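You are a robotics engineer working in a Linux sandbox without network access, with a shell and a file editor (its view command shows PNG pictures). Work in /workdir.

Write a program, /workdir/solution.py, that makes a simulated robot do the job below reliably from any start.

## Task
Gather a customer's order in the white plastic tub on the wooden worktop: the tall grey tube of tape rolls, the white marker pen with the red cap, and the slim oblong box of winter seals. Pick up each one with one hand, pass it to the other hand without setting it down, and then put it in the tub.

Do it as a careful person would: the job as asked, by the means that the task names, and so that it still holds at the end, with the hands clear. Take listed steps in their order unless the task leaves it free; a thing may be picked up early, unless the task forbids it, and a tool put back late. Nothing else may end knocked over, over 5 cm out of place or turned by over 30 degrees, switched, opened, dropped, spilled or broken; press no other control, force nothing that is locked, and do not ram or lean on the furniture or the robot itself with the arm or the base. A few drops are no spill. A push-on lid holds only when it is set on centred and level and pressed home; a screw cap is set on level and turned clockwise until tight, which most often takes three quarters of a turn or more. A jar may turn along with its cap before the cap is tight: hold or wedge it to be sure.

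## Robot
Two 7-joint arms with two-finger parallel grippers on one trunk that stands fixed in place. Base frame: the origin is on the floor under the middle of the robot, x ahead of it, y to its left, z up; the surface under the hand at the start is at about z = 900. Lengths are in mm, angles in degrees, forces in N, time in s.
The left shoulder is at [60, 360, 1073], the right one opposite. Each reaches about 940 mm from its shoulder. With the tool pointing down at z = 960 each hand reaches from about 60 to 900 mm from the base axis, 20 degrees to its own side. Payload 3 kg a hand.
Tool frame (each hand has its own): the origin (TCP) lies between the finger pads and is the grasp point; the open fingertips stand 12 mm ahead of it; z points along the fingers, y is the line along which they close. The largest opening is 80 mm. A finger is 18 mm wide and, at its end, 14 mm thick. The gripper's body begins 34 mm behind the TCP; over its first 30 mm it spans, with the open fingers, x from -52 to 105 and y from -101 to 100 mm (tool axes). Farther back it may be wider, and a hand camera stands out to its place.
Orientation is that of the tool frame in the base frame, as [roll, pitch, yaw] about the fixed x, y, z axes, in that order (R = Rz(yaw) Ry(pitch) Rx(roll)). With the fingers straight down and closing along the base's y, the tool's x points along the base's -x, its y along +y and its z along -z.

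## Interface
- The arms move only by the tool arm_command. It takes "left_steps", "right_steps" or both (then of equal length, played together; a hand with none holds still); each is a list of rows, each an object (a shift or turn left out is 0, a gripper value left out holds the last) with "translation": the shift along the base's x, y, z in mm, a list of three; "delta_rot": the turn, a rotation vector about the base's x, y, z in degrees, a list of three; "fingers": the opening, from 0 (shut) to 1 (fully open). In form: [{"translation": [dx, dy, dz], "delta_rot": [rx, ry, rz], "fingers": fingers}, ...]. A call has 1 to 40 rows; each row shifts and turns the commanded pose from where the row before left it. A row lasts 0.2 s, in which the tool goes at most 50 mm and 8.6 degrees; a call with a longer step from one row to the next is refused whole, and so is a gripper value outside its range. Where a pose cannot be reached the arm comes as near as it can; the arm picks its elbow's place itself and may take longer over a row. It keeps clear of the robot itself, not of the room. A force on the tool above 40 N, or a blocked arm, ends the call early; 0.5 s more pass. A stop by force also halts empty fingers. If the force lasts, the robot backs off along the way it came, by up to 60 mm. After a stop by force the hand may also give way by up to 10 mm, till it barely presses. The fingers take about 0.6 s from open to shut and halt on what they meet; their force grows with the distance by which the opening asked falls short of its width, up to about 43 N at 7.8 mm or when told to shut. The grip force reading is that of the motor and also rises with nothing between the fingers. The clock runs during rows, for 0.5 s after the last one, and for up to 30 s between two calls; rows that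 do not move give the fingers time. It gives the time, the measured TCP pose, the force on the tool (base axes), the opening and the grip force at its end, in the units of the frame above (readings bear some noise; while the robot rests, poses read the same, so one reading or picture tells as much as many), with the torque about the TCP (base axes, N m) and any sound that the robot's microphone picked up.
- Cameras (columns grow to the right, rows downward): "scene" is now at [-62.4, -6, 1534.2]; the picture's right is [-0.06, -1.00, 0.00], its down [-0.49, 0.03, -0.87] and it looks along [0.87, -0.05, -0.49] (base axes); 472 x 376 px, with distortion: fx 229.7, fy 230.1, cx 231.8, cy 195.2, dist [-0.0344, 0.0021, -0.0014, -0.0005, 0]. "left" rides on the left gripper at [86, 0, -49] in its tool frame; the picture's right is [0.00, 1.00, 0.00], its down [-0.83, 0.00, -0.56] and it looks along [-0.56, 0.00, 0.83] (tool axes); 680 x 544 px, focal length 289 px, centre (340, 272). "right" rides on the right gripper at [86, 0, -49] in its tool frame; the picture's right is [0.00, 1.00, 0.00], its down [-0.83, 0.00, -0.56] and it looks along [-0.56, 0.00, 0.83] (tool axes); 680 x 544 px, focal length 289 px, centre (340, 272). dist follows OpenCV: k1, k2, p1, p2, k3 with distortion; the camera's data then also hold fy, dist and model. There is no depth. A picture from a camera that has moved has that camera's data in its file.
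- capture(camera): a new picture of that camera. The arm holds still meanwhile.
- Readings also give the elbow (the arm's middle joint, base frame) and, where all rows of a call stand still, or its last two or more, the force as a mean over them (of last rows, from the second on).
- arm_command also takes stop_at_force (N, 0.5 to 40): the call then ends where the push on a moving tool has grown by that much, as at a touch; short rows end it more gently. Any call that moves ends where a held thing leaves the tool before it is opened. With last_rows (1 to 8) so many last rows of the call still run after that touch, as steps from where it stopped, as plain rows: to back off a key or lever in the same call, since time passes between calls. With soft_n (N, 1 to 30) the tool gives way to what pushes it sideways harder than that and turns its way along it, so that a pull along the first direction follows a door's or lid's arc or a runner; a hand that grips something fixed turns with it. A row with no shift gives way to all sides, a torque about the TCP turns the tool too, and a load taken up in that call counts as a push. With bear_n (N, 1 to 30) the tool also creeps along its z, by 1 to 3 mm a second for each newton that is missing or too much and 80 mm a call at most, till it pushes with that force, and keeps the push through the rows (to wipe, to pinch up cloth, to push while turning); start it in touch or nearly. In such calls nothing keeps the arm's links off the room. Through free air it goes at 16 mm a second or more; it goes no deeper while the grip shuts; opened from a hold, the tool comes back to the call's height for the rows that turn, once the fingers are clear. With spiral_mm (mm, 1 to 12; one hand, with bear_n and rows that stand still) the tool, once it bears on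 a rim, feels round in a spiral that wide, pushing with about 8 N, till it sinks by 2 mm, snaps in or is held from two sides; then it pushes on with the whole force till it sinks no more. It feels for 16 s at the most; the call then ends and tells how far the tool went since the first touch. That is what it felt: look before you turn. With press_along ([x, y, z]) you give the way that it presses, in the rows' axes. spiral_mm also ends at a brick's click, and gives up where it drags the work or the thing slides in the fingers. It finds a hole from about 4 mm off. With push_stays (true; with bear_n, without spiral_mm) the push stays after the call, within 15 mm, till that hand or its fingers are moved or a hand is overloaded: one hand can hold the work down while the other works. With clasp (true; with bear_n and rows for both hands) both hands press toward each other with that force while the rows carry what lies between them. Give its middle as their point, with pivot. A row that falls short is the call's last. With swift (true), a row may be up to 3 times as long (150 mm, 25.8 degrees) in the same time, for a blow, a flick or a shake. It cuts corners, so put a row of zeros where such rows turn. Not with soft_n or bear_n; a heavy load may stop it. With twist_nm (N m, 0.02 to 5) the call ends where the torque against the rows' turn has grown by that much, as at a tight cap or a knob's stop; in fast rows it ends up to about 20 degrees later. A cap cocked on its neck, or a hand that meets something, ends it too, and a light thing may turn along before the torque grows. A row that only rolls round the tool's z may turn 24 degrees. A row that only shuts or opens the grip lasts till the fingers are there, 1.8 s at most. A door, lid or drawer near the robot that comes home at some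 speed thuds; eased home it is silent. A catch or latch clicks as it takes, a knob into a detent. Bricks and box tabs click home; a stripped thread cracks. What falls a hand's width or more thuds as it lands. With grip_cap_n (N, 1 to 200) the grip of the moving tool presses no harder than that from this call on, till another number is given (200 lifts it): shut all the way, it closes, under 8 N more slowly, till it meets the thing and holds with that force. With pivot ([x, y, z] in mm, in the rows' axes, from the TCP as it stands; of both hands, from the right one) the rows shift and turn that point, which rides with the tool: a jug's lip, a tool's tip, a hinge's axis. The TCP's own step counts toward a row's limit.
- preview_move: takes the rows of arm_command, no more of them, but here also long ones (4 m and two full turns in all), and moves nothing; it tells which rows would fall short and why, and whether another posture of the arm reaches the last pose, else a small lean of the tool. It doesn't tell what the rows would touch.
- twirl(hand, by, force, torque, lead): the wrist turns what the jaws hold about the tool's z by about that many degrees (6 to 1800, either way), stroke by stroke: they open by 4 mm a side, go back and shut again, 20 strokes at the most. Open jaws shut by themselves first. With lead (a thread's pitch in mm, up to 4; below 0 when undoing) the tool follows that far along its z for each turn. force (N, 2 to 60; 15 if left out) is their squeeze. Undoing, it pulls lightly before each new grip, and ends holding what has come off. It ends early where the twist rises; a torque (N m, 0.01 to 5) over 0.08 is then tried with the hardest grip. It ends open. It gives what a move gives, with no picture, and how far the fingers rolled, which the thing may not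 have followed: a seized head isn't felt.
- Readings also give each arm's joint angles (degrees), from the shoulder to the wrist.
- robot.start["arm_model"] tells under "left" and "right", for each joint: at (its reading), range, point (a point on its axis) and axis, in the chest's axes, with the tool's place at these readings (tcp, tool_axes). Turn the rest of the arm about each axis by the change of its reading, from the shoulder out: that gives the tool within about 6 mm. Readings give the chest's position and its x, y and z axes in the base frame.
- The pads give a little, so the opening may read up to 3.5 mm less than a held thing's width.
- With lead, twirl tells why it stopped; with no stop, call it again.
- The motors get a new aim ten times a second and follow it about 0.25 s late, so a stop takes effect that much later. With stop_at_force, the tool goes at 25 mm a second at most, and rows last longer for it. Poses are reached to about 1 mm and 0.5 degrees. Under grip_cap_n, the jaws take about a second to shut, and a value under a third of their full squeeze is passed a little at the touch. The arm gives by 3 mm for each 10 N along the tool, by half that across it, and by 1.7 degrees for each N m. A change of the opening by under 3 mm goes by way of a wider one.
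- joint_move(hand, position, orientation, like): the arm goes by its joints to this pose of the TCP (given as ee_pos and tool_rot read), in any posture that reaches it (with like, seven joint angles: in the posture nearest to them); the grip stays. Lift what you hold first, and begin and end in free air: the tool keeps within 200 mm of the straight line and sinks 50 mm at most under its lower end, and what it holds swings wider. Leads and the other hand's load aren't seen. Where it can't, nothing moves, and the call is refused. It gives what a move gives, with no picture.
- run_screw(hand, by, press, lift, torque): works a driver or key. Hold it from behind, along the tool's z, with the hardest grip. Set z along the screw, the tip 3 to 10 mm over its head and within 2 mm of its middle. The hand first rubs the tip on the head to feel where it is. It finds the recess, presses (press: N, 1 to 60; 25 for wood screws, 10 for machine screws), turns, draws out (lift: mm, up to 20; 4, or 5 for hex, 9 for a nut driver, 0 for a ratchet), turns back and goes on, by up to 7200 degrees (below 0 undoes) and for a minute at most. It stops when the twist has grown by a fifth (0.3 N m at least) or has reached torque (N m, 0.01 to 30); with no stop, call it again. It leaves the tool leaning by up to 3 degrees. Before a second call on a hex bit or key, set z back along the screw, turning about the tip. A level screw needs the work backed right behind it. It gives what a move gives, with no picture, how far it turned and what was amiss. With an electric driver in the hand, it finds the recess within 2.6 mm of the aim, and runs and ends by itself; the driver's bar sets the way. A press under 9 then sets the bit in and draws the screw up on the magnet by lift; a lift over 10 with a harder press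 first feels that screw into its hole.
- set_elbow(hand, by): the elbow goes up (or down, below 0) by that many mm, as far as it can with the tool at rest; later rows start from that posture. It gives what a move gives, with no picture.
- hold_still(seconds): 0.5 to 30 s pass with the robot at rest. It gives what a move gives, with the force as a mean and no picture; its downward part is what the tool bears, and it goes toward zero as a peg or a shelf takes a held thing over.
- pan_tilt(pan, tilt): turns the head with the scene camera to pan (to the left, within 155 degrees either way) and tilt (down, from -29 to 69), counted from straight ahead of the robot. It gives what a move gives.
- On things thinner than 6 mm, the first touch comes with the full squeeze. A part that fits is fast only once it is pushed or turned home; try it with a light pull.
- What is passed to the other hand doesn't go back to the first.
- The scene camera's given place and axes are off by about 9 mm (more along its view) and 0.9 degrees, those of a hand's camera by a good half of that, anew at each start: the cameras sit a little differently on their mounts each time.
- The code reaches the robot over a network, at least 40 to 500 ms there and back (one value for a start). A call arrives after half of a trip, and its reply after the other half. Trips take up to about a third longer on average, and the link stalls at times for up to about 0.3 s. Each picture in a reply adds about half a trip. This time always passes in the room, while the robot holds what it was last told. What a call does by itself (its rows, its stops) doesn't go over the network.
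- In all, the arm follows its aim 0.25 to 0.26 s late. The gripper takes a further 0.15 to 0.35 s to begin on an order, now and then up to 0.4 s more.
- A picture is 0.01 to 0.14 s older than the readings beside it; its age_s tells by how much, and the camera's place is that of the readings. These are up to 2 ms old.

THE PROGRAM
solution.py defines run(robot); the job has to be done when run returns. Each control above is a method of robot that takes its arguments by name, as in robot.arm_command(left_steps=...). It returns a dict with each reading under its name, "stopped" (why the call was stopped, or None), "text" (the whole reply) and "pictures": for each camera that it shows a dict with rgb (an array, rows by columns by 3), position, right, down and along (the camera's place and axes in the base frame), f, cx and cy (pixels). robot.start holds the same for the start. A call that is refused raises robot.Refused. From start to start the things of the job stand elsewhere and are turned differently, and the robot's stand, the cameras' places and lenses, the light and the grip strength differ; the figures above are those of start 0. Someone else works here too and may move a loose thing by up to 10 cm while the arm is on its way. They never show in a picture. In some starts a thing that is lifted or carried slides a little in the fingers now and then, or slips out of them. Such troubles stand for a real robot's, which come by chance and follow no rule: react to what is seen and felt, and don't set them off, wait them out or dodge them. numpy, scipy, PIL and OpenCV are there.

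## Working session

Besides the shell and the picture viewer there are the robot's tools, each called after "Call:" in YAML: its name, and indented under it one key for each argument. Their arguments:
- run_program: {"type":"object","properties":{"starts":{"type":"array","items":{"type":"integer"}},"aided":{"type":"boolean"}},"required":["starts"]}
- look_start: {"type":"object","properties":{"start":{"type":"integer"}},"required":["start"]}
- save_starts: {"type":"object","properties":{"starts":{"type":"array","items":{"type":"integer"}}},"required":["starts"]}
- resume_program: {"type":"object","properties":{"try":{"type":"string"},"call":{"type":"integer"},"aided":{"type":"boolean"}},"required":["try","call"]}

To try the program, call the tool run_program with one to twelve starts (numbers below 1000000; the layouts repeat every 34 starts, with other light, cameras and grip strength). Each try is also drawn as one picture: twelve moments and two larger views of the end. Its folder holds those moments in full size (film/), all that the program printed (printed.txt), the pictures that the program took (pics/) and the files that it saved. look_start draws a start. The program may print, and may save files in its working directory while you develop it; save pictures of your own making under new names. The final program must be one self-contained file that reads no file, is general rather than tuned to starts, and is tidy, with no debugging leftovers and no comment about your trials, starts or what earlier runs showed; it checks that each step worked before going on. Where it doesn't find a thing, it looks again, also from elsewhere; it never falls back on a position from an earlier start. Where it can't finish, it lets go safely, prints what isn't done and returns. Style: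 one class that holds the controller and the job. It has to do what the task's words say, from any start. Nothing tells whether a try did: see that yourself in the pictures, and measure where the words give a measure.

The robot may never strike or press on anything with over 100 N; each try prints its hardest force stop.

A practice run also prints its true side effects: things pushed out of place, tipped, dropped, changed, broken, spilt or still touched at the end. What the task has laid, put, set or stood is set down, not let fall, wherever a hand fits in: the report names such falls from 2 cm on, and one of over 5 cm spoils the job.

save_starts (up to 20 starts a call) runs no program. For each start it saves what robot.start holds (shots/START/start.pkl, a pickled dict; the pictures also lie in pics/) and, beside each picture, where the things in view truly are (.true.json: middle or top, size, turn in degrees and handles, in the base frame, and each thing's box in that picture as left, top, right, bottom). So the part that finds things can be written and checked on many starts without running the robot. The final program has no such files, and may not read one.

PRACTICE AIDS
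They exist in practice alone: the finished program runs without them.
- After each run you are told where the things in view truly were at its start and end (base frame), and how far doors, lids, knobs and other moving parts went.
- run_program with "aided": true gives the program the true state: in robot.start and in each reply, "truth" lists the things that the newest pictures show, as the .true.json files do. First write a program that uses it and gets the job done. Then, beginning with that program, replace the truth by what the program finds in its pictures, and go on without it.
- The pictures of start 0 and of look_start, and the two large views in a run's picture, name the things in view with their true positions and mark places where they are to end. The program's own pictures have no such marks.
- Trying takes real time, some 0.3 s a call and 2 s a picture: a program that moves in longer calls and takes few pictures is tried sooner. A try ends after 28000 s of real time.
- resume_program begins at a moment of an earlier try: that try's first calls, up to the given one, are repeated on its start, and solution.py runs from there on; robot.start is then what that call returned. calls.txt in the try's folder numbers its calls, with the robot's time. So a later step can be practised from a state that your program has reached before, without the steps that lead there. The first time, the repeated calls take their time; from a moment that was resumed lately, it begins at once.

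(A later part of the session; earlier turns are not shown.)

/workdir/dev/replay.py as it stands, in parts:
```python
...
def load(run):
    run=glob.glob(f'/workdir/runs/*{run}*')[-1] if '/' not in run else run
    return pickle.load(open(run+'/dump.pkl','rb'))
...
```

```bash
cd /workdir; grep -vE "try (grasp|put)|  near|search " runs/028_start39/log.txt | sed -n '/pick pen/,$p' | cut -c1-200 | head -70; python3 - <<'EOF'
import pickle
D=pickle.load(open('/workdir/runs/028_start39/dump.pkl','rb'))
for i,s in enumerate(D['shots']): print(i,s['hand'],s['truth'].get('pen',{}).get('centre'),s['truth'].get('pen',{}).get('foot_top_z'),s['truth'].get('tube',{}).get('centre'))
EOF
```

```text
 138.1 c58  == pick pen
 138.1 c58  packing pen right 3.5 5.1 [ 32.3 -36.  -31.6 -22.3  70.5 -40.3  15.3   0.7]
 165.0 c66    fit pen [16] q1.07 s0.96 err [ 0.8  0.9 -0.4] -1
 171.9 c69  gap right 0 -> 19.6 F [0.7, 0.8, 0.3] at [836.9 -93.3 915.5]
 174.7 c72    fit pen [17] q0.84 s0.73 err [ 4.9 -0.2 -1.4] -0
 174.7 c72    fit pen [17] q0.82 s0.74 err [ 6.1 -0.5 -1.9] -1
 174.7 c72  hold True change [-3.4  0.6  1.4] [-0.3  0.7 -0.6]
 174.7 c72  == hand_over
 174.7 c72  plan_pass 3.6 [ 649.4 -319.6 1028.4] [ 45.3  55.  -70.2] [ 638.5 -246.1 1087.3] [-16.3 -97.9 -12.1]
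 191.5 c79    fit pen [18, 19] q0.72 s0.82 err [ 1.  -1.7 -0.3] -1
 191.5 c79    fit pen [18, 19] q0.73 s0.82 err [ 0.8 -1.6 -0.1] -1
 191.5 c79  hold True change [ 2.8  0.2 -2.6] [ 0.3 -0.5  0.3]
 198.7 c84    fit pen [20, 21] q0.61 s0.87 err [ 2.1 -3.3 -3.7] -1
 198.7 c84    fit pen [20, 21] q0.61 s0.87 err [ 2.2 -3.4 -4. ] -1
 198.7 c84  hold True change [-3.3 -0.1  1.8] [ 0.3 -0.4 -0. ]
 203.9 c88    fit pen [22, 23] q0.60 s0.87 err [ 2.4 -3.5 -4.7] -1
 203.9 c88    fit pen [22, 23] q0.63 s0.83 err [1.2 0.6 0.1] -1
 203.9 c88  hold True change [-0.8  0.1  0.2] [-0.3 -0.6 -0.2]
 207.9 c89  gap left 0 -> 16.4 F [0.6, 0.3, -0.2] at [ 639.5 -246.4 1086.3]
 209.4 c90  gap right 44 -> 43.3 F [0.8, -0.1, -0.4] at [ 649.4 -319.4 1027.5]
 211.0 c91  == put
 217.0 c93  plan_put pen left 1.4 [ 32.9 -33.4 -32.1 -23.   68.8 -40.6  14.5  -0.1]
 228.4 c100   fit pen [24, 25] q0.39 s0.59 err [ 0.7 -1.5  0.5] 1
 228.4 c100   fit pen [24, 25] q0.38 s0.49 err [3.4 2.7 5. ] -3
 228.4 c100 hold True change [ 6.2 -0.6 -4.4] [-0.3  0.1 -0. ]
 228.4 c100   fit tub [24, 25] q0.84 s0.72 err [-0.6  0.3  0. ] 0
 228.4 c100   fit box [24, 25] q0.74 s0.64 err [-1.   0.4  0. ] -1
 228.4 c100 plan_put pen left 1.6 [ 31.8 -32.4 -33.5 -22.1  61.1 -41.6  14.7   1.3]
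 242.1 c103 touch from [ 711.3   38.7 1005.3] goal [710.5  37.6 996.4]
 244.5 c104 STOP stopped in row 8 (left hand): the force on the tool changed by as much as was asked; the commanded pose now li [[-0.3, -0.2, 0.2]]
 246.2 c105 touched at [ 0.1  1.  -1.6] F [-0.8 -0.4  1.8] M [0.05, -0.09, 0.02]
 247.6 c106 gap left 40 -> 40.4 F [0.4, 1.0, -0.1] at [711.   38.3 993.7]
 252.0 c111 in tub pen [26, 27] q0.21 s0.38 [732.7  56.8 948.1] err [-0.3  0.8 -3.9] 1 139 [901.0, 1003.0]
 252.0 c111 == pick box
 252.0 c111 packing box right 0.1 0.0 [-45.   17.5  -0.6   0.3  -7.2   0.6  18.    0.9]
 269.6 c117   fit box [28] q0.96 s1.00 err [ 0.3 -1.4  0. ] 0
 277.9 c121 gap right 0 -> 17.6 F [0.4, 0.6, 0.0] at [ 766.4 -249.3  940.6]
 280.8 c124   fit box [29] q0.93 s0.75 err [ 1.2 -2.5 -2.1] 0
 280.8 c124   fit box [29] q0.93 s0.75 err [ 1.3 -2.4 -2.2] 0
 280.8 c124 hold True change [-2.1 -0.3  2.4] [ 0.   0.9 -0.1]
 280.8 c124 == hand_over
 280.8 c124 plan_pass 2.9 [ 700.2 -270.6  993.8] [ 43.7  66.7 -60.3] [ 697.2 -198.4 1025.1] [ 11.9 -83.8 -53.3]
 294.6 c131   fit box [30, 31] q0.89 s0.87 err [ 1.8 -1.7 -3.3] -0
 294.6 c131   fit box [30, 31] q0.89 s0.87 err [ 2.  -1.6 -3.2] 0
 294.6 c131 hold True change [0.3 0.2 0.4] [-0.  -0.6  0.3]
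 301.7 c136   fit box [32, 33] q0.83 s0.78 err [ 2.2  0.1 -2.9] 1
 301.7 c136   fit box [32, 33] q0.87 s0.73 err [ 1.2 -0.2 -1.2] -0
 301.7 c136 hold True change [0.7 0.1 2.3] [-0.2  2.2  0. ]
 305.2 c137 gap left 0 -> 17.6 F [-1.5, 0.6, 0.0] at [ 698.7 -196.  1025. ]
 306.7 c138 gap right 42 -> 41.5 F [-0.2, -0.2, -0.5] at [ 700.3 -270.9  993.9]
 308.4 c139 == put
 314.2 c141 plan_put box left 0.0 [-44.   16.1  -0.6   0.3  -7.2   0.5  18.1   0.9]
 327.8 c148   fit box [34, 35] q0.43 s0.78 err [-0.9  0.2  0.6] -7
 327.8 c148   fit box [34, 35] q0.43 s0.80 err [-1.3  0.5  0.5] 1
 327.8 c148 hold True change [ 1.  -0.4 -1.7] [ 0.1  3.2 -0.3]
 327.8 c148   fit tub [34, 35] q0.92 s0.81 err [-0.7  0.6  0. ] -0
 327.8 c148 plan_put box left 0.0 [-41.2  16.   -0.1  -0.   -5.2   0.7  18.2   0.6]
 340.3 c151 touch from [ 700.8  123.8 1019. ] goal [ 701.   125.  1009.6]
 342.4 c152 STOP stopped in row 7 (left hand): the force on the tool changed by as much as was asked; the commanded pose now li [[0.1, 0.5, 0.8]]
 344.1 c153 touched at [-0.6  0.1  0.6] F [-0.2 -0.6  2.2] M [0.05, -0.01, 0.03]
 345.6 c154 gap left 42 -> 41.5 F [0.4, 0.1, 0.6] at [ 700.1  125.4 1008.9]
 350.3 c159 in tub box [36, 37] q0.28 s0.70 [696.4 126.  966.9] err [-1.6  1.   0.9] -46 90 [904.0, 1029.0]
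 350.3 c159 == check_result
 350.3 c159 == survey
 362.5 c168   fit tub [38, 39] q0.89 s1.00 err [-0.4  1.3  0. ] -0
0 left [790.0, -88.0, 909.0] [900.0, 918.0] [556.0, -169.0, 989.0]
1 right [790.0, -88.0, 909.0] [900.0, 918.0] [556.0, -169.0, 989.0]
2 left [790.0, -88.0, 909.0] [900.0, 918.0] [556.0, -169.0, 989.0]
3 right [790.0, -88.0, 909.0] [900.0, 918.0] [556.0, -169.0, 989.0]
4 right [790.0, -88.0, 909.0] [900.0, 918.0] [556.0, -169.0, 989.0]
5 right [790.0, -88.0, 909.0] [900.0, 918.0] [556.0, -169.0, 1024.0]
6 left [790.0, -88.0, 909.0] [900.0, 918.0] [659.0, -242.0, 1085.0]
7 right [790.0, -88.0, 909.0] [900.0, 918.0] [659.0, -242.0, 1085.0]
8 left [790.0, -88.0, 909.0] [900.0, 918.0] [659.0, -243.0, 1085.0]
9 right [790.0, -88.0, 909.0] [900.0, 918.0] [659.0, -243.0, 1085.0]
10 left [790.0, -88.0, 909.0] [900.0, 918.0] [659.0, -243.0, 1084.0]
11 right [790.0, -88.0, 909.0] [900.0, 918.0] [659.0, -243.0, 1084.0]
12 left [790.0, -88.0, 909.0] [900.0, 918.0] [796.0, 100.0, 1123.0]
13 right [790.0, -88.0, 909.0] [900.0, 918.0] [796.0, 100.0, 1123.0]
14 left [790.0, -88.0, 909.0] [900.0, 918.0] [805.0, 97.0, 993.0]
15 right [790.0, -88.0, 909.0] [900.0, 918.0] [805.0, 97.0, 993.0]
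16 right [790.0, -88.0, 909.0] [900.0, 918.0] [805.0, 97.0, 993.0]
17 right [788.0, -86.0, 944.0] [935.0, 953.0] [805.0, 97.0, 993.0]
18 left [645.0, -281.0, 1055.0] [1000.0, 1111.0] [805.0, 97.0, 993.0]
19 right [645.0, -281.0, 1055.0] [1000.0, 1111.0] [805.0, 97.0, 993.0]
20 left [645.0, -281.0, 1055.0] [1000.0, 1111.0] [805.0, 97.0, 993.0]
21 right [645.0, -281.0, 1055.0] [1000.0, 1111.0] [805.0, 97.0, 993.0]
22 left [645.0, -281.0, 1055.0] [1000.0, 1111.0] [805.0, 97.0, 993.0]
23 right [645.0, -281.0, 1055.0] [1000.0, 1111.0] [805.0, 97.0, 993.0]
24 left [733.0, 48.0, 1092.0] [1034.0, 1151.0] [805.0, 97.0, 993.0]
25 right [733.0, 48.0, 1092.0] [1034.0, 1151.0] [805.0, 97.0, 993.0]
26 left [733.0, 56.0, 952.0] [901.0, 1003.0] [805.0, 97.0, 993.0]
27 right [733.0, 56.0, 952.0] [901.0, 1003.0] [805.0, 97.0, 993.0]
28 right [733.0, 56.0, 952.0] [901.0, 1003.0] [805.0, 97.0, 993.0]
29 right [733.0, 56.0, 952.0] [901.0, 1003.0] [805.0, 97.0, 993.0]
30 left [733.0, 56.0, 952.0] [901.0, 1003.0] [805.0, 97.0, 993.0]
31 right [733.0, 56.0, 952.0] [901.0, 1003.0] [805.0, 97.0, 993.0]
32 left [733.0, 56.0, 952.0] [901.0, 1003.0] [805.0, 97.0, 993.0]
33 right [733.0, 56.0, 952.0] [901.0, 1003.0] [805.0, 97.0, 993.0]
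34 left [733.0, 56.0, 952.0] [901.0, 1003.0] [805.0, 97.0, 993.0]
35 right [733.0, 56.0, 952.0] [901.0, 1003.0] [805.0, 97.0, 993.0]
36 left [733.0, 56.0, 952.0] [901.0, 1003.0] [805.0, 97.0, 993.0]
37 right [733.0, 56.0, 952.0] [901.0, 1003.0] [805.0, 97.0, 993.0]
38 left [733.0, 56.0, 952.0] [901.0, 1003.0] [805.0, 97.0, 993.0]
39 right [733.0, 56.0, 952.0] [901.0, 1003.0] [805.0, 97.0, 993.0]
```

View /workdir/runs/028_start39/film.png

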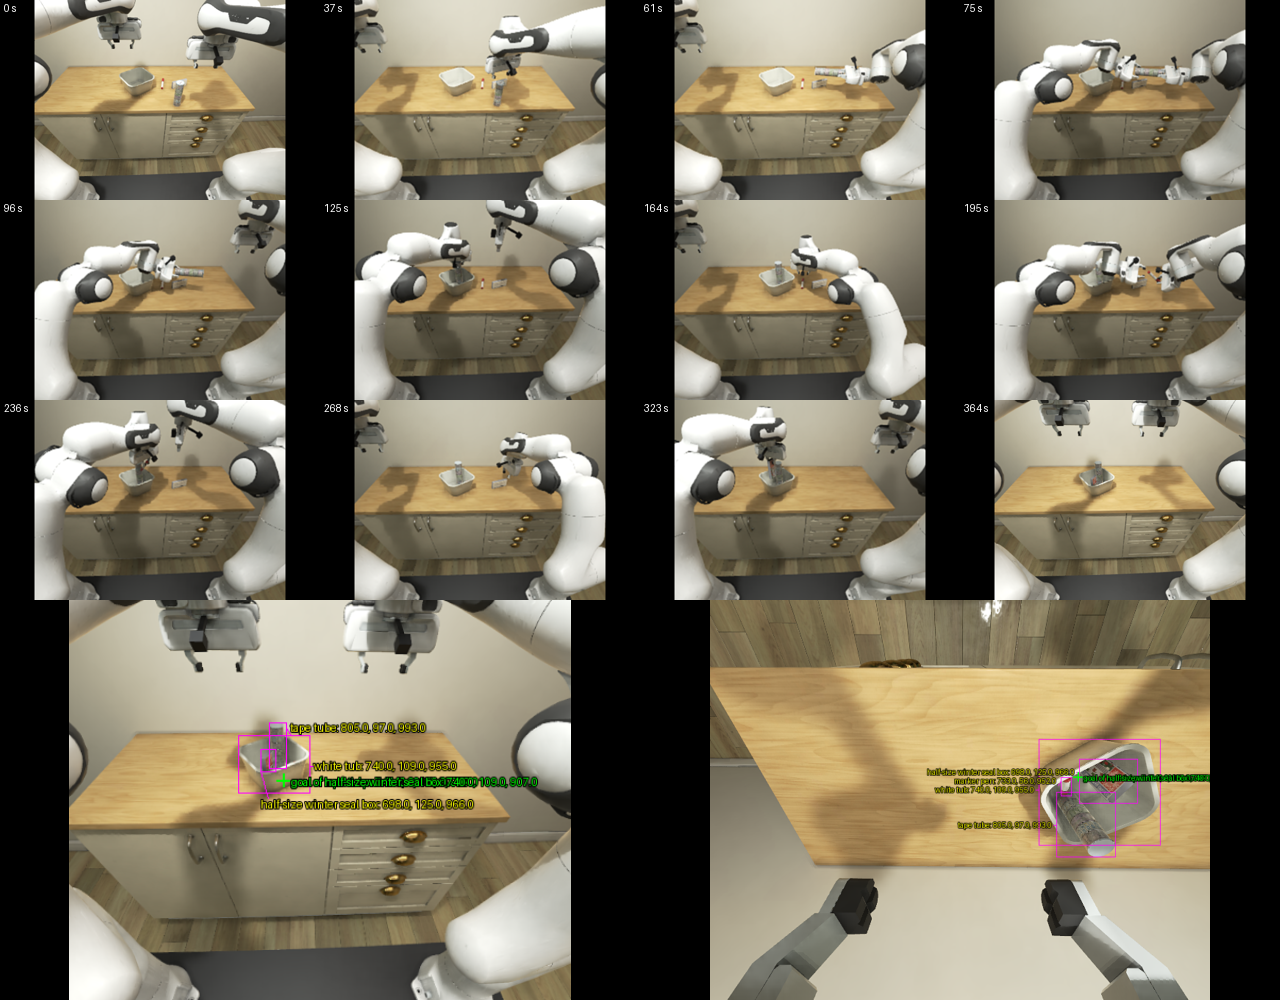

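Call:
run_program:
  starts: [68,70,74,78,81,83,87,90,91,94,97,100]
  aided: true

```text
start 68: the program ran to its end; ended at 462 s after 220 calls; force stops 0; side effects: none; picture: runs/029_start68/film.png
truly, at the start (base frame, mm): tape tube middle [885.0, -125.0, 989.0], turned -17.0 degrees; white tub middle [659.0, 187.0, 955.0], turned -40.0 degrees; marker pen middle [627.0, -145.0, 909.0], turned -100.0 degrees; half-size winter seal box middle [832.0, -271.0, 930.0], turned 74.0 degrees
truly, at the end (base frame, mm): tape tube middle [725.0, 192.0, 993.0], turned -154.0 degrees; white tub middle [659.0, 187.0, 955.0], turned -40.0 degrees; marker pen middle [659.0, 242.0, 952.0], turned 145.0 degrees; half-size winter seal box middle [627.0, 191.0, 966.0], turned 19.0 degrees
truly, parts that move: top drawer slides from 0 (shut) to 475 (open) mm: 0 at the start, 0 to 0 on the way, 0 at the end; second drawer slides from 0 (shut) to 475 (open) mm: 0 at the start, 0 to 0 on the way, 0 at the end
Setback with the tube: the tube slipped out.
Setback with the pen: the pen slipped out.
Done: the tube was passed and is in the tub.
Done: the pen was passed and is in the tub.
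Done: the box was passed and is in the tub.
time 461.4 pics 46 calls 220 cpu 153

start 70: the program ran to its end; ended at 528 s after 276 calls; force stops 0; side effects: none; picture: runs/029_start70/film.png
truly, at the start (base frame, mm): tape tube middle [620.0, -217.0, 989.0], turned 9.0 degrees; white tub middle [773.0, 175.0, 955.0], turned 83.0 degrees; marker pen middle [608.0, -82.0, 909.0], turned 42.0 degrees; half-size winter seal box middle [910.0, -239.0, 930.0], turned 99.0 degrees
truly, at the end (base frame, mm): tape tube middle [812.0, 130.0, 993.0], turned -48.0 degrees; white tub middle [773.0, 175.0, 955.0], turned 83.0 degrees; marker pen middle [730.0, 139.0, 953.0], turned -6.0 degrees; half-size winter seal box middle [753.0, 214.0, 966.0], turned -63.0 degrees
truly, parts that move: top drawer slides from 0 (shut) to 475 (open) mm: 0 at the start, 0 to 0 on the way, 0 at the end; second drawer slides from 0 (shut) to 475 (open) mm: 0 at the start, 0 to 0 on the way, 0 at the end
Setback with the pen: the pen slipped out.
Setback with the pen: the pen slipped out.
Setback with the box: the box has slid to the fingertips.
Setback with the box: the box has slid to the fingertips.
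Done: the tube was passed and is in the tub.
Done: the pen was passed and is in the tub.
Done: the box was passed and is in the tub.
time 527.9 pics 53 calls 276 cpu 176

start 74: the program ran to its end; ended at 381 s after 197 calls; force stops 0; side effects: none; picture: runs/029_start74/film.png
truly, at the start (base frame, mm): tape tube middle [902.0, -109.0, 989.0], turned -125.0 degrees; white tub middle [899.0, 215.0, 955.0], turned 13.0 degrees; marker pen middle [603.0, -33.0, 909.0], turned 166.0 degrees; half-size winter seal box middle [866.0, -223.0, 930.0], turned 121.0 degrees
truly, at the end (base frame, mm): tape tube middle [927.0, 205.0, 993.0], turned 135.0 degrees; white tub middle [899.0, 215.0, 955.0], turned 13.0 degrees; marker pen middle [856.0, 186.0, 961.0], turned -167.0 degrees; half-size winter seal box middle [852.0, 237.0, 966.0], turned -8.0 degrees
truly, parts that move: top drawer slides from 0 (shut) to 475 (open) mm: 0 at the start, 0 to 0 on the way, 0 at the end; second drawer slides from 0 (shut) to 475 (open) mm: 0 at the start, 0 to 0 on the way, 0 at the end
Setback with the box: the box slipped out.
Done: the tube was passed and is in the tub.
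Done: the pen was passed and is in the tub.
Done: the box was passed and is in the tub.
time 380.6 pics 42 calls 197 cpu 114

start 78: the program ran to its end; ended at 505 s after 262 calls; force stops 0; side effects: none; picture: runs/029_start78/film.png
truly, at the start (base frame, mm): tape tube middle [532.0, -288.0, 989.0], turned 56.0 degrees; white tub middle [721.0, 180.0, 955.0], turned 102.0 degrees; marker pen middle [549.0, -90.0, 909.0], turned 112.0 degrees; half-size winter seal box middle [736.0, -383.0, 930.0], turned -150.0 degrees
truly, at the end (base frame, mm): tape tube middle [775.0, 144.0, 993.0], turned -63.0 degrees; white tub middle [721.0, 180.0, 955.0], turned 102.0 degrees; marker pen middle [694.0, 129.0, 952.0], turned -175.0 degrees; half-size winter seal box middle [678.0, 194.0, 966.0], turned 128.0 degrees
truly, parts that move: top drawer slides from 0 (shut) to 475 (open) mm: 0 at the start, 0 to 0 on the way, 0 at the end; second drawer slides from 0 (shut) to 475 (open) mm: 0 at the start, 0 to 0 on the way, 0 at the end; third drawer slides from 0 (shut) to 475 (open) mm: 0 at the start, 0 to 0 on the way, 0 at the end
Setback with the tube: the tube slipped out.
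Setback with the tube: the tube slipped out.
Setback with the pen: the pen is not in the jaws.
Done: the tube was passed and is in the tub.
Done: the pen was passed and is in the tub.
Done: the box was passed and is in the tub.
time 504.6 pics 57 calls 262 cpu 182

start 81: the program ran to its end; ended at 353 s after 168 calls; force stops 0; side effects: none; picture: runs/029_start81/film.png
truly, at the start (base frame, mm): tape tube middle [834.0, -21.0, 989.0], turned 61.0 degrees; white tub middle [639.0, 176.0, 955.0], turned 11.0 degrees; marker pen middle [585.0, -136.0, 909.0], turned 57.0 degrees; half-size winter seal box middle [900.0, -210.0, 930.0], turned -63.0 degrees
truly, at the end (base frame, mm): tape tube middle [694.0, 140.0, 993.0], turned -47.0 degrees; white tub middle [640.0, 176.0, 955.0], turned 11.0 degrees; marker pen middle [612.0, 126.0, 951.0], turned 10.0 degrees; half-size winter seal box middle [624.0, 211.0, 966.0], turned 23.0 degrees
truly, parts that move: top drawer slides from 0 (shut) to 475 (open) mm: 0 at the start, 0 to 0 on the way, 0 at the end; second drawer slides from 0 (shut) to 475 (open) mm: 0 at the start, 0 to 0 on the way, 0 at the end
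Done: the tube was passed and is in the tub.
Done: the pen was passed and is in the tub.
Done: the box was passed and is in the tub.
time 352.0 pics 36 calls 168 cpu 94

start 83: the program ran to its end; ended at 369 s after 168 calls; force stops 0; side effects: none; picture: runs/029_start83/film.png
truly, at the start (base frame, mm): tape tube middle [669.0, -267.0, 989.0], turned 5.0 degrees; white tub middle [818.0, 48.0, 955.0], turned 18.0 degrees; marker pen middle [602.0, -67.0, 909.0], turned -92.0 degrees; half-size winter seal box middle [899.0, -392.0, 930.0], turned 3.0 degrees
truly, at the end (base frame, mm): tape tube middle [870.0, 25.0, 993.0], turned -57.0 degrees; white tub middle [818.0, 48.0, 955.0], turned 18.0 degrees; marker pen middle [792.0, 2.0, 954.0], turned 16.0 degrees; half-size winter seal box middle [783.0, 77.0, 966.0], turned -21.0 degrees
truly, parts that move: top drawer slides from 0 (shut) to 475 (open) mm: 0 at the start, 0 to 0 on the way, 0 at the end; second drawer slides from 0 (shut) to 475 (open) mm: 0 at the start, 0 to 0 on the way, 0 at the end
Done: the tube was passed and is in the tub.
Done: the pen was passed and is in the tub.
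Done: the box was passed and is in the tub.
time 368.1 pics 36 calls 168 cpu 93

start 87: the program ran to its end; ended at 1293 s after 474 calls; force stops 0; side effects: none; picture: runs/029_start87/film.png
truly, at the start (base frame, mm): tape tube middle [891.0, -216.0, 989.0], turned -127.0 degrees; white tub middle [852.0, 258.0, 955.0], turned 0.0 degrees; marker pen middle [655.0, 225.0, 909.0], turned -30.0 degrees; half-size winter seal box middle [946.0, -321.0, 930.0], turned 135.0 degrees
truly, at the end (base frame, mm): tape tube middle [1000.0, -10.0, 926.0], turned 146.0 degrees; white tub middle [853.0, 267.0, 955.0], turned 0.0 degrees; marker pen middle [776.0, 204.0, 970.0], turned 29.0 degrees; half-size winter seal box middle [824.0, 280.0, 966.0], turned 15.0 degrees
truly, parts that move: top drawer slides from 0 (shut) to 475 (open) mm: 0 at the start, 0 to 0 on the way, 0 at the end; second drawer slides from 0 (shut) to 475 (open) mm: 0 at the start, 0 to 0 on the way, 0 at the end; right stock cupboard door turns from 0 (shut) to 108 (open) degrees: 0 at the start, 0 to 0 on the way, 0 at the end
Setback with the tube: the tube slipped out.
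Setback with the tube: the tube slipped out.
Setback with the tube: the tube cannot be taken from where it is.
Setback with the tube: the tube cannot be taken from where it is.
Setback with the tube: the tube cannot be taken from where it is.
Setback with the tube: the tube cannot be taken from where it is.
Setback with the tube: the tube cannot be taken from where it is.
Setback with the tube: the tube cannot be taken from where it is.
Setback with the pen: the pen slipped out.
Setback with the pen: the pen has shifted in the jaws.
Setback with the pen: the pen slipped out.
Setback with the pen: the pen has slid to the fingertips.
Setback with the pen: the pen has slid to the fingertips.
Setback with the pen: the pen has slid to the fingertips.
Setback with the tube: the tube cannot be taken from where it is.
Setback with the tube: the tube cannot be taken from where it is.
Setback with the tube: the tube cannot be taken from where it is.
Setback with the tube: the tube cannot be taken from where it is.
Setback with the tube: the tube cannot be taken from where it is.
Setback with the tube: the tube cannot be taken from where it is.
Setback with the tube: the tube cannot be taken from where it is.
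Setback with the tube: the tube cannot be taken from where it is.
Setback with the tube: the tube cannot be taken from where it is.
Setback with the tube: the tube cannot be taken from where it is.
Setback with the tube: the tube cannot be taken from where it is.
Setback with the tube: the tube cannot be taken from where it is.
Setback with the tube: the tube cannot be taken from where it is.
Setback with the tube: the tube cannot be taken from where it is.
Setback with the tube: the tube cannot be taken from where it is.
Setback with the tube: the tube cannot be taken from where it is.
Not done: the tube is not in the tub.
Done: the pen was passed and is in the tub.
Done: the box was passed and is in the tub.
time 1292.9 pics 107 calls 474 cpu 853

start 90: the program ran to its end; ended at 315 s after 174 calls; force stops 0; side effects: none; picture: runs/029_start90/film.png
truly, at the start (base frame, mm): tape tube middle [543.0, -197.0, 989.0], turned -50.0 degrees; white tub middle [922.0, 229.0, 955.0], turned 104.0 degrees; marker pen middle [618.0, 121.0, 909.0], turned -131.0 degrees; half-size winter seal box middle [703.0, -201.0, 930.0], turned -76.0 degrees
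truly, at the end (base frame, mm): tape tube middle [930.0, 222.0, 993.0], turned 78.0 degrees; white tub middle [922.0, 229.0, 955.0], turned 104.0 degrees; marker pen middle [863.0, 204.0, 967.0], turned 15.0 degrees; half-size winter seal box middle [869.0, 260.0, 966.0], turned 0.0 degrees
truly, parts that move: top drawer slides from 0 (shut) to 475 (open) mm: 0 at the start, 0 to 0 on the way, 0 at the end; second drawer slides from 0 (shut) to 475 (open) mm: 0 at the start, 0 to 0 on the way, 0 at the end; right stock cupboard door turns from 0 (shut) to 108 (open) degrees: 0 at the start, 0 to 0 on the way, 0 at the end
Done: the tube was passed and is in the tub.
Done: the pen was passed and is in the tub.
Done: the box was passed and is in the tub.
time 314.5 pics 38 calls 174 cpu 95

start 91: the program ran to its end; ended at 559 s after 217 calls; force stops 0; side effects: none; picture: runs/029_start91/film.png
truly, at the start (base frame, mm): tape tube middle [588.0, -392.0, 989.0], turned 136.0 degrees; white tub middle [936.0, -58.0, 955.0], turned 23.0 degrees; marker pen middle [536.0, 141.0, 909.0], turned 59.0 degrees; half-size winter seal box middle [804.0, -318.0, 930.0], turned -38.0 degrees
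truly, at the end (base frame, mm): tape tube middle [904.0, -84.0, 993.0], turned -151.0 degrees; white tub middle [936.0, -58.0, 955.0], turned 23.0 degrees; marker pen middle [847.0, -21.0, 971.0], turned -21.0 degrees; half-size winter seal box middle [920.0, -39.0, 966.0], turned -159.0 degrees
truly, parts that move: top drawer slides from 0 (shut) to 475 (open) mm: 0 at the start, 0 to 0 on the way, 0 at the end; right stock cupboard door turns from 0 (shut) to 108 (open) degrees: 0 at the start, 0 to 0 on the way, 0 at the end; second drawer slides from 0 (shut) to 475 (open) mm: 0 at the start, 0 to 0 on the way, 0 at the end
Setback with the tube: the tube slipped out.
Setback with the tube: the tube slipped out.
Done: the tube was passed and is in the tub.
Not confirmed: the pen was passed and set down in the tub, but is not made out there.
Done: the box was passed and is in the tub.
time 557.8 pics 43 calls 217 cpu 289

start 94: the program ran to its end; ended at 643 s after 327 calls; force stops 0; side effects: none; picture: runs/029_start94/film.png
truly, at the start (base frame, mm): tape tube middle [768.0, -303.0, 989.0], turned -27.0 degrees; white tub middle [749.0, 271.0, 955.0], turned -26.0 degrees; marker pen middle [557.0, -98.0, 909.0], turned 67.0 degrees; half-size winter seal box middle [873.0, -34.0, 930.0], turned 72.0 degrees
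truly, at the end (base frame, mm): tape tube middle [815.0, 336.0, 993.0], turned -62.0 degrees; white tub middle [758.0, 302.0, 955.0], turned -13.0 degrees; marker pen middle [733.0, 355.0, 951.0], turned -14.0 degrees; half-size winter seal box middle [719.0, 265.0, 966.0], turned 43.0 degrees
truly, parts that move: top drawer slides from 0 (shut) to 475 (open) mm: 0 at the start, 0 to 0 on the way, 0 at the end; second drawer slides from 0 (shut) to 475 (open) mm: 0 at the start, 0 to 0 on the way, 0 at the end; right stock cupboard door turns from 0 (shut) to 108 (open) degrees: 0 at the start, 0 to 0 on the way, 0 at the end
Setback with the tube: the tube slipped out.
Setback with the tube: the hands have no room to pass the tube.
Setback with the tube: the hands have no room to pass the tube.
Setback with the tube: the hands have no room to pass the tube.
Setback with the box: the box slipped out.
Setback with the box: the box slipped out.
Setback with the box: the box slipped out.
Setback with the box: the way to the box is not free.
Done: the tube was passed and is in the tub.
Done: the pen was passed and is in the tub.
Done: the box was passed and is in the tub.
time 642.5 pics 65 calls 327 cpu 220

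start 97: the program ran to its end; ended at 1149 s after 554 calls; force stops 0; side effects: none; picture: runs/029_start97/film.png
truly, at the start (base frame, mm): tape tube middle [774.0, -60.0, 989.0], turned 126.0 degrees; white tub middle [909.0, 172.0, 955.0], turned -83.0 degrees; marker pen middle [550.0, -225.0, 909.0], turned 100.0 degrees; half-size winter seal box middle [925.0, -333.0, 930.0], turned -71.0 degrees
truly, at the end (base frame, mm): tape tube middle [915.0, 156.0, 993.0], turned -139.0 degrees; white tub middle [908.0, 172.0, 955.0], turned -82.0 degrees; marker pen middle [846.0, 143.0, 968.0], turned -170.0 degrees; half-size winter seal box middle [860.0, 207.0, 966.0], turned 150.0 degrees
truly, parts that move: top drawer slides from 0 (shut) to 475 (open) mm: 0 at the start, 0 to 0 on the way, 0 at the end; second drawer slides from 0 (shut) to 475 (open) mm: 0 at the start, 0 to 0 on the way, 0 at the end
Setback with the box: the box slipped out.
Setback with the box: the box has slid to the fingertips.
Setback with the box: the box has slid to the fingertips.
Setback with the box: the box has slid to the fingertips.
Setback with the box: the box has slid to the fingertips.
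Setback with the box: the box has slid to the fingertips.
Setback with the box: the box has slid to the fingertips.
Setback with the box: the box has slid to the fingertips.
Setback with the box: the box slipped out.
Setback with the box: the box has slid to the fingertips.
Setback with the box: the box slipped out.
Setback with the box: the box slipped out.
Setback with the box: the box has slid to the fingertips.
Setback with the box: the box has slid to the fingertips.
Done: the tube was passed and is in the tub.
Done: the pen was passed and is in the tub.
Done: the box was passed and is in the tub.
time 1148.3 pics 93 calls 554 cpu 325

start 100: the program ran to its end; ended at 372 s after 173 calls; force stops 0; side effects: none; picture: runs/029_start100/film.png
truly, at the start (base frame, mm): tape tube middle [774.0, -333.0, 989.0], turned 29.0 degrees; white tub middle [865.0, 22.0, 955.0], turned 153.0 degrees; marker pen middle [587.0, -279.0, 909.0], turned -13.0 degrees; half-size winter seal box middle [734.0, -210.0, 930.0], turned -77.0 degrees
truly, at the end (base frame, mm): tape tube middle [862.0, 3.0, 993.0], turned -82.0 degrees; white tub middle [865.0, 22.0, 955.0], turned 153.0 degrees; marker pen middle [801.0, 38.0, 967.0], turned -29.0 degrees; half-size winter seal box middle [850.0, 75.0, 966.0], turned 28.0 degrees
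truly, parts that move: top drawer slides from 0 (shut) to 475 (open) mm: 0 at the start, 0 to 0 on the way, 0 at the end; second drawer slides from 0 (shut) to 475 (open) mm: 0 at the start, 0 to 0 on the way, 0 at the end; third drawer slides from 0 (shut) to 475 (open) mm: 0 at the start, 0 to 0 on the way, 0 at the end
Done: the tube was passed and is in the tub.
Done: the pen was passed and is in the tub.
Done: the box was passed and is in the tub.
time 371.1 pics 36 calls 173 cpu 98
```

```bash
cd /workdir; grep -vE "  near|search (pen|box)" runs/029_start87/log.txt | cut -c1-190 | head -90
```

```text
   0.0 c0   == survey
   5.1 c7   search tub [2, 3] L1.51 q0.77 s0.74 [ 852.  258. 1008.] err [-0. -0.  0.] -0
   5.1 c7   search tube [2, 3] L1.39 q0.58 s0.87 [ 888.3 -216.6  989. ] err [-2.7 -0.6  0. ] 0
   5.1 c7   search tube [2, 3] L1.39 q0.58 s0.87 [ 888.3 -216.6  989. ] err [-2.7 -0.6  0. ] 0
   5.1 c7   == pick tube
   5.1 c7       try grasp tube left 947.5 [ 888.3 -216.6 1065.5] z [ 73.  -53.7 -42.3]
   5.1 c7       try grasp tube right 1.3 [ 888.3 -216.6 1060.9] z [ 42.7   6.9 -90.2]
   5.1 c7       try grasp pen left 0.1 [621.5 246.1 914.4] z [  4.1  -3.  -99.9]
   5.1 c7       try grasp pen right 4.8 [619.2 247.4 916.9] z [ 37.9 -13.5 -91.5]
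   5.1 c7       try grasp box left 3782.8 [ 904.7 -281.7  938.8] z [ 62.3 -56.7 -53.9]
   5.1 c7       try grasp box right 1.4 [ 919.3 -295.3  943.3] z [ 44.3  -8.7 -89.2]
   5.1 c7       try put tube left 1.6 [ 40.  -23.6  -1.6  -0.5  -8.   27.1  15.2   7.4]
   5.1 c7       try put pen right 10.1 [-58.8 -57.2  -8.7  -8.2   5.3  25.4   8.    7.4]
   5.1 c7       try put box left 0.1 [-38.    1.7  -2.2  -0.8  27.   10.4  17.6   4.2]
   5.1 c7       try put tube left 1.5 [ 45.7 -22.8  -1.9   0.7   8.6  27.3  15.4   7.8]
   5.1 c7       try put pen left 1.1 [  5.7 -23.4 -40.8   1.2   4.8 -22.3  14.6   5.1]
   5.1 c7       try put box left 0.2 [-32.   33.8  -4.1   2.9 -28.7   3.5  16.4   5.7]
   5.1 c7   packing tube right 1.3 1.5 [ 45.7 -22.8  -1.9   0.7   8.6  27.3  15.4   7.8]
  41.6 c13    fit tube [4] q0.61 s0.81 err [1.3 0.3 0. ] 0
  41.6 c13    fit box [4] q0.83 s1.00 err [ 1.7 -0.2  0. ] -0
  49.0 c17  gap right 0 -> 51.9 F [0.7, 0.7, 0.1] at [ 892.1 -215.8 1060.8]
  51.1 c18  STOP stopped in row 3 (right hand): the held thing left the tool; the commanded pose is now the measured one [[0.8, 0.3, 0.3]]
  52.2 c19  !! pick RuntimeError('the tube slipped out')
  52.2 c19  == survey
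  60.5 c26    fit tub [5, 6] q0.79 s0.74 err [-0.   0.2  0. ] -0
  60.5 c26  search tube [5, 6] L1.43 q0.59 s0.88 [ 884.3 -215.1  989. ] err [-1.7 -1.1  0. ] 0
  60.5 c26  search tube [5, 6] L1.43 q0.59 s0.88 [ 884.3 -215.   989. ] err [-1.7 -1.   0. ] 0
  60.5 c26  == pick tube
  60.5 c26      try grasp tube left 851.4 [ 884.3 -215.  1063.5] z [ 70.  -53.6 -47.2]
  60.5 c26      try grasp tube right 1.2 [ 884.3 -215.  1060.7] z [ 41.8   6.8 -90.6]
  60.5 c26      try grasp pen left 0.1 [622.2 245.9 914.5] z [  4.3  -3.1 -99.9]
  60.5 c26      try grasp pen right 4.9 [619.9 247.2 917.6] z [ 35.5 -11.2 -92.8]
  60.5 c26      try grasp box left 4471.9 [ 913.9 -290.5  948.4] z [ 67.9 -51.8 -52.1]
  60.5 c26      try grasp box right 1.4 [ 918.8 -295.   942.7] z [ 43.6  -5.5 -89.8]
  60.5 c26      try put tube left 1.5 [45.3 -8.5 -2.1  0.8  2.5 26.8 15.6  7.8]
  60.5 c26      try put pen right 10.1 [-58.  -57.9  -8.3  -8.1   6.1  26.8   8.1   7.1]
  60.5 c26      try put box left 0.1 [-40.4  29.8  -2.2   0.8 -12.6   6.1  17.7   5. ]
  60.5 c26      try put tube left 1.5 [ 45.5 -35.4  -0.7   0.1  -4.6  27.3  15.1  10.2]
  60.5 c26      try put pen left 1.2 [  7.1 -34.3 -40.3   0.3   7.7 -24.3  16.5   8.7]
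  60.5 c26      try put box left 0.1 [-40.4  24.6  -2.8   1.  -13.    8.6  17.2   2.4]
  60.5 c26  packing tube right 1.2 1.5 [ 45.5 -35.4  -0.7   0.1  -4.6  27.3  15.1  10.2]
 101.4 c36    fit tube [7] q0.62 s0.83 err [ 2.1 -0.1  0. ] 0
 101.4 c36    fit box [7] q0.83 s1.00 err [ 2.2 -0.1  0. ] -0
 108.8 c40  gap right 0 -> 52.0 F [-0.3, -0.4, 0.2] at [ 887.6 -213.6 1060.4]
 111.0 c43    fit tube [8] q0.61 s0.71 err [ 2.4  1.2 -3.5] 1
 111.0 c43    fit tube [8] q0.62 s0.71 err [ 2.4  1.1 -3.5] 1
 111.0 c43  hold True change [-0.9  0.2  3.3] [ 0.5  0.2 -0.2]
 111.0 c43  == hand_over
 111.0 c43  plan_pass 1.7 [ 698.8 -256.6  990.1] [  7.4  90.3 -42.3] [ 685.7 -109.1  983.8] [  9.9 -89.6 -43.3]
 126.3 c50    fit tube [9, 10] q0.69 s0.93 err [ 0.6  0.2 -2.9] 1
 126.3 c50    fit tube [9, 10] q0.70 s0.93 err [ 0.6  0.1 -2.8] 1
 126.3 c50  hold True change [-2.  -0.5 -2.6] [0.2 0.4 0.1]
 132.7 c55    fit tube [11, 12] q0.71 s0.93 err [ 0.7  0.3 -2.8] 0
 132.7 c55    fit tube [11, 12] q0.72 s0.93 err [ 0.5  0.3 -3.2] 0
 132.7 c55  hold True change [ 1.3  0.2 -0.3] [ 0.1 -1.  -0.1]
 135.8 c56  gap left 0 -> 52.2 F [-0.8, 0.8, 0.2] at [ 683.1 -113.2  981.4]
 136.8 c57  gap right 76 -> 76.0 F [0.7, 0.1, 0.1] at [ 696.8 -258.6  988.7]
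 138.2 c58  == put
 143.6 c60  plan_put tube left 0.8 [ 46.1 -43.8  -2.2  -0.1 163.1  15.4  14.1   7.6]
 151.1 c62  STOP stopped in row 20 (left hand): the held thing left the tool; the commanded pose is now the measured one [[0.6, 0.8, -0.5]]
 152.2 c63  !! put RuntimeError('the tube slipped out')
 152.2 c63  == survey
 158.9 c70    fit tub [13] q0.81 s0.77 err [-2.4 -1.4  0. ] -0
 158.9 c70  search tube [13, 14] L1.45 q0.65 s0.65 [1005.   -7.  926.] err [5. 3. 0.] 0
 158.9 c70  search tube [13, 14] L1.45 q0.65 s0.65 [1004.9   -7.   926. ] err [4.9 3.  0. ] 0
 158.9 c70  == pick tube
 158.9 c70      try grasp tube right 398.5 [976.  -49.5 936.7] z [ 76.6  17.8 -61.8]
 158.9 c70      try grasp pen left 0.1 [621.3 245.9 914.5] z [  4.2  -3.  -99.9]
 158.9 c70      try grasp pen right 4.6 [617.7 248.  916.9] z [ 38.2 -13.9 -91.3]
 158.9 c70      try grasp box left 3870.9 [ 911.1 -278.1  948. ] z [ 66.3 -49.9 -55.8]
 158.9 c70      try grasp box right 1.6 [ 923.6 -290.8  943. ] z [ 46.   -5.7 -88.6]
 158.9 c70      try put tube left 1.4 [ 45.6 -19.5  -1.9   0.6  -3.9  25.5  15.8   8.4]
 158.9 c70      try put pen right 10.3 [-58.2 -57.6  -8.3  -8.2   6.3  27.    8.3   6.9]
 158.9 c70      try put box left 0.1 [-31.   31.3  -2.8  -0.2  11.4   8.1  17.3   4. ]
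 158.9 c70      try put tube left 1.4 [ 44.9 -21.7  -1.2   0.8  -0.1  26.9  15.3   8.8]
 158.9 c70      try put pen left 1.1 [  5.4 -22.5 -40.5   0.6   4.4 -22.6  14.8   5.3]
 158.9 c70      try put box left 0.1 [-39.8  15.6  -1.9   0.4  -5.4   5.4  17.2   5.4]
 158.9 c70  packing tube right 398.5 1.4 [ 44.9 -21.7  -1.2   0.8  -0.1  26.9  15.3   8.8]
 158.9 c70  plan_grasp tube left 1272.2 [990.7 -28.  940.3] z [ 79.4 -26.6 -54.7]
 158.9 c70  plan_grasp tube right 198.8 [948.  -90.8 941.3] z [ 62.4  32.  -71.3]
 158.9 c70  == drag tube
 158.9 c70  !! drag RuntimeError('the tube cannot be taken from where it is')
 158.9 c70  !! pick RuntimeError('the tube cannot be taken from where it is')
 158.9 c70  == survey
 187.5 c73    fit tub [15] q0.80 s0.77 err [-2.5 -1.4  0. ] -0
 187.5 c73  search tube [15, 16] L1.46 q0.65 s0.65 [1005.    -6.8  926. ] err [5.  3.2 0. ] 0
 187.5 c73  search tube [15, 16] L1.46 q0.65 s0.65 [1005.    -6.7  926. ] err [5.  3.3 0. ] 0
 187.5 c73  == pick tube
 187.5 c73      try grasp tube right 191.1 [961.8 -70.8 950.7] z [ 78.7  34.  -51.5]
 187.5 c73      try grasp pen left 0.1 [620.5 246.5 914.4] z [  4.2  -2.8 -99.9]
```

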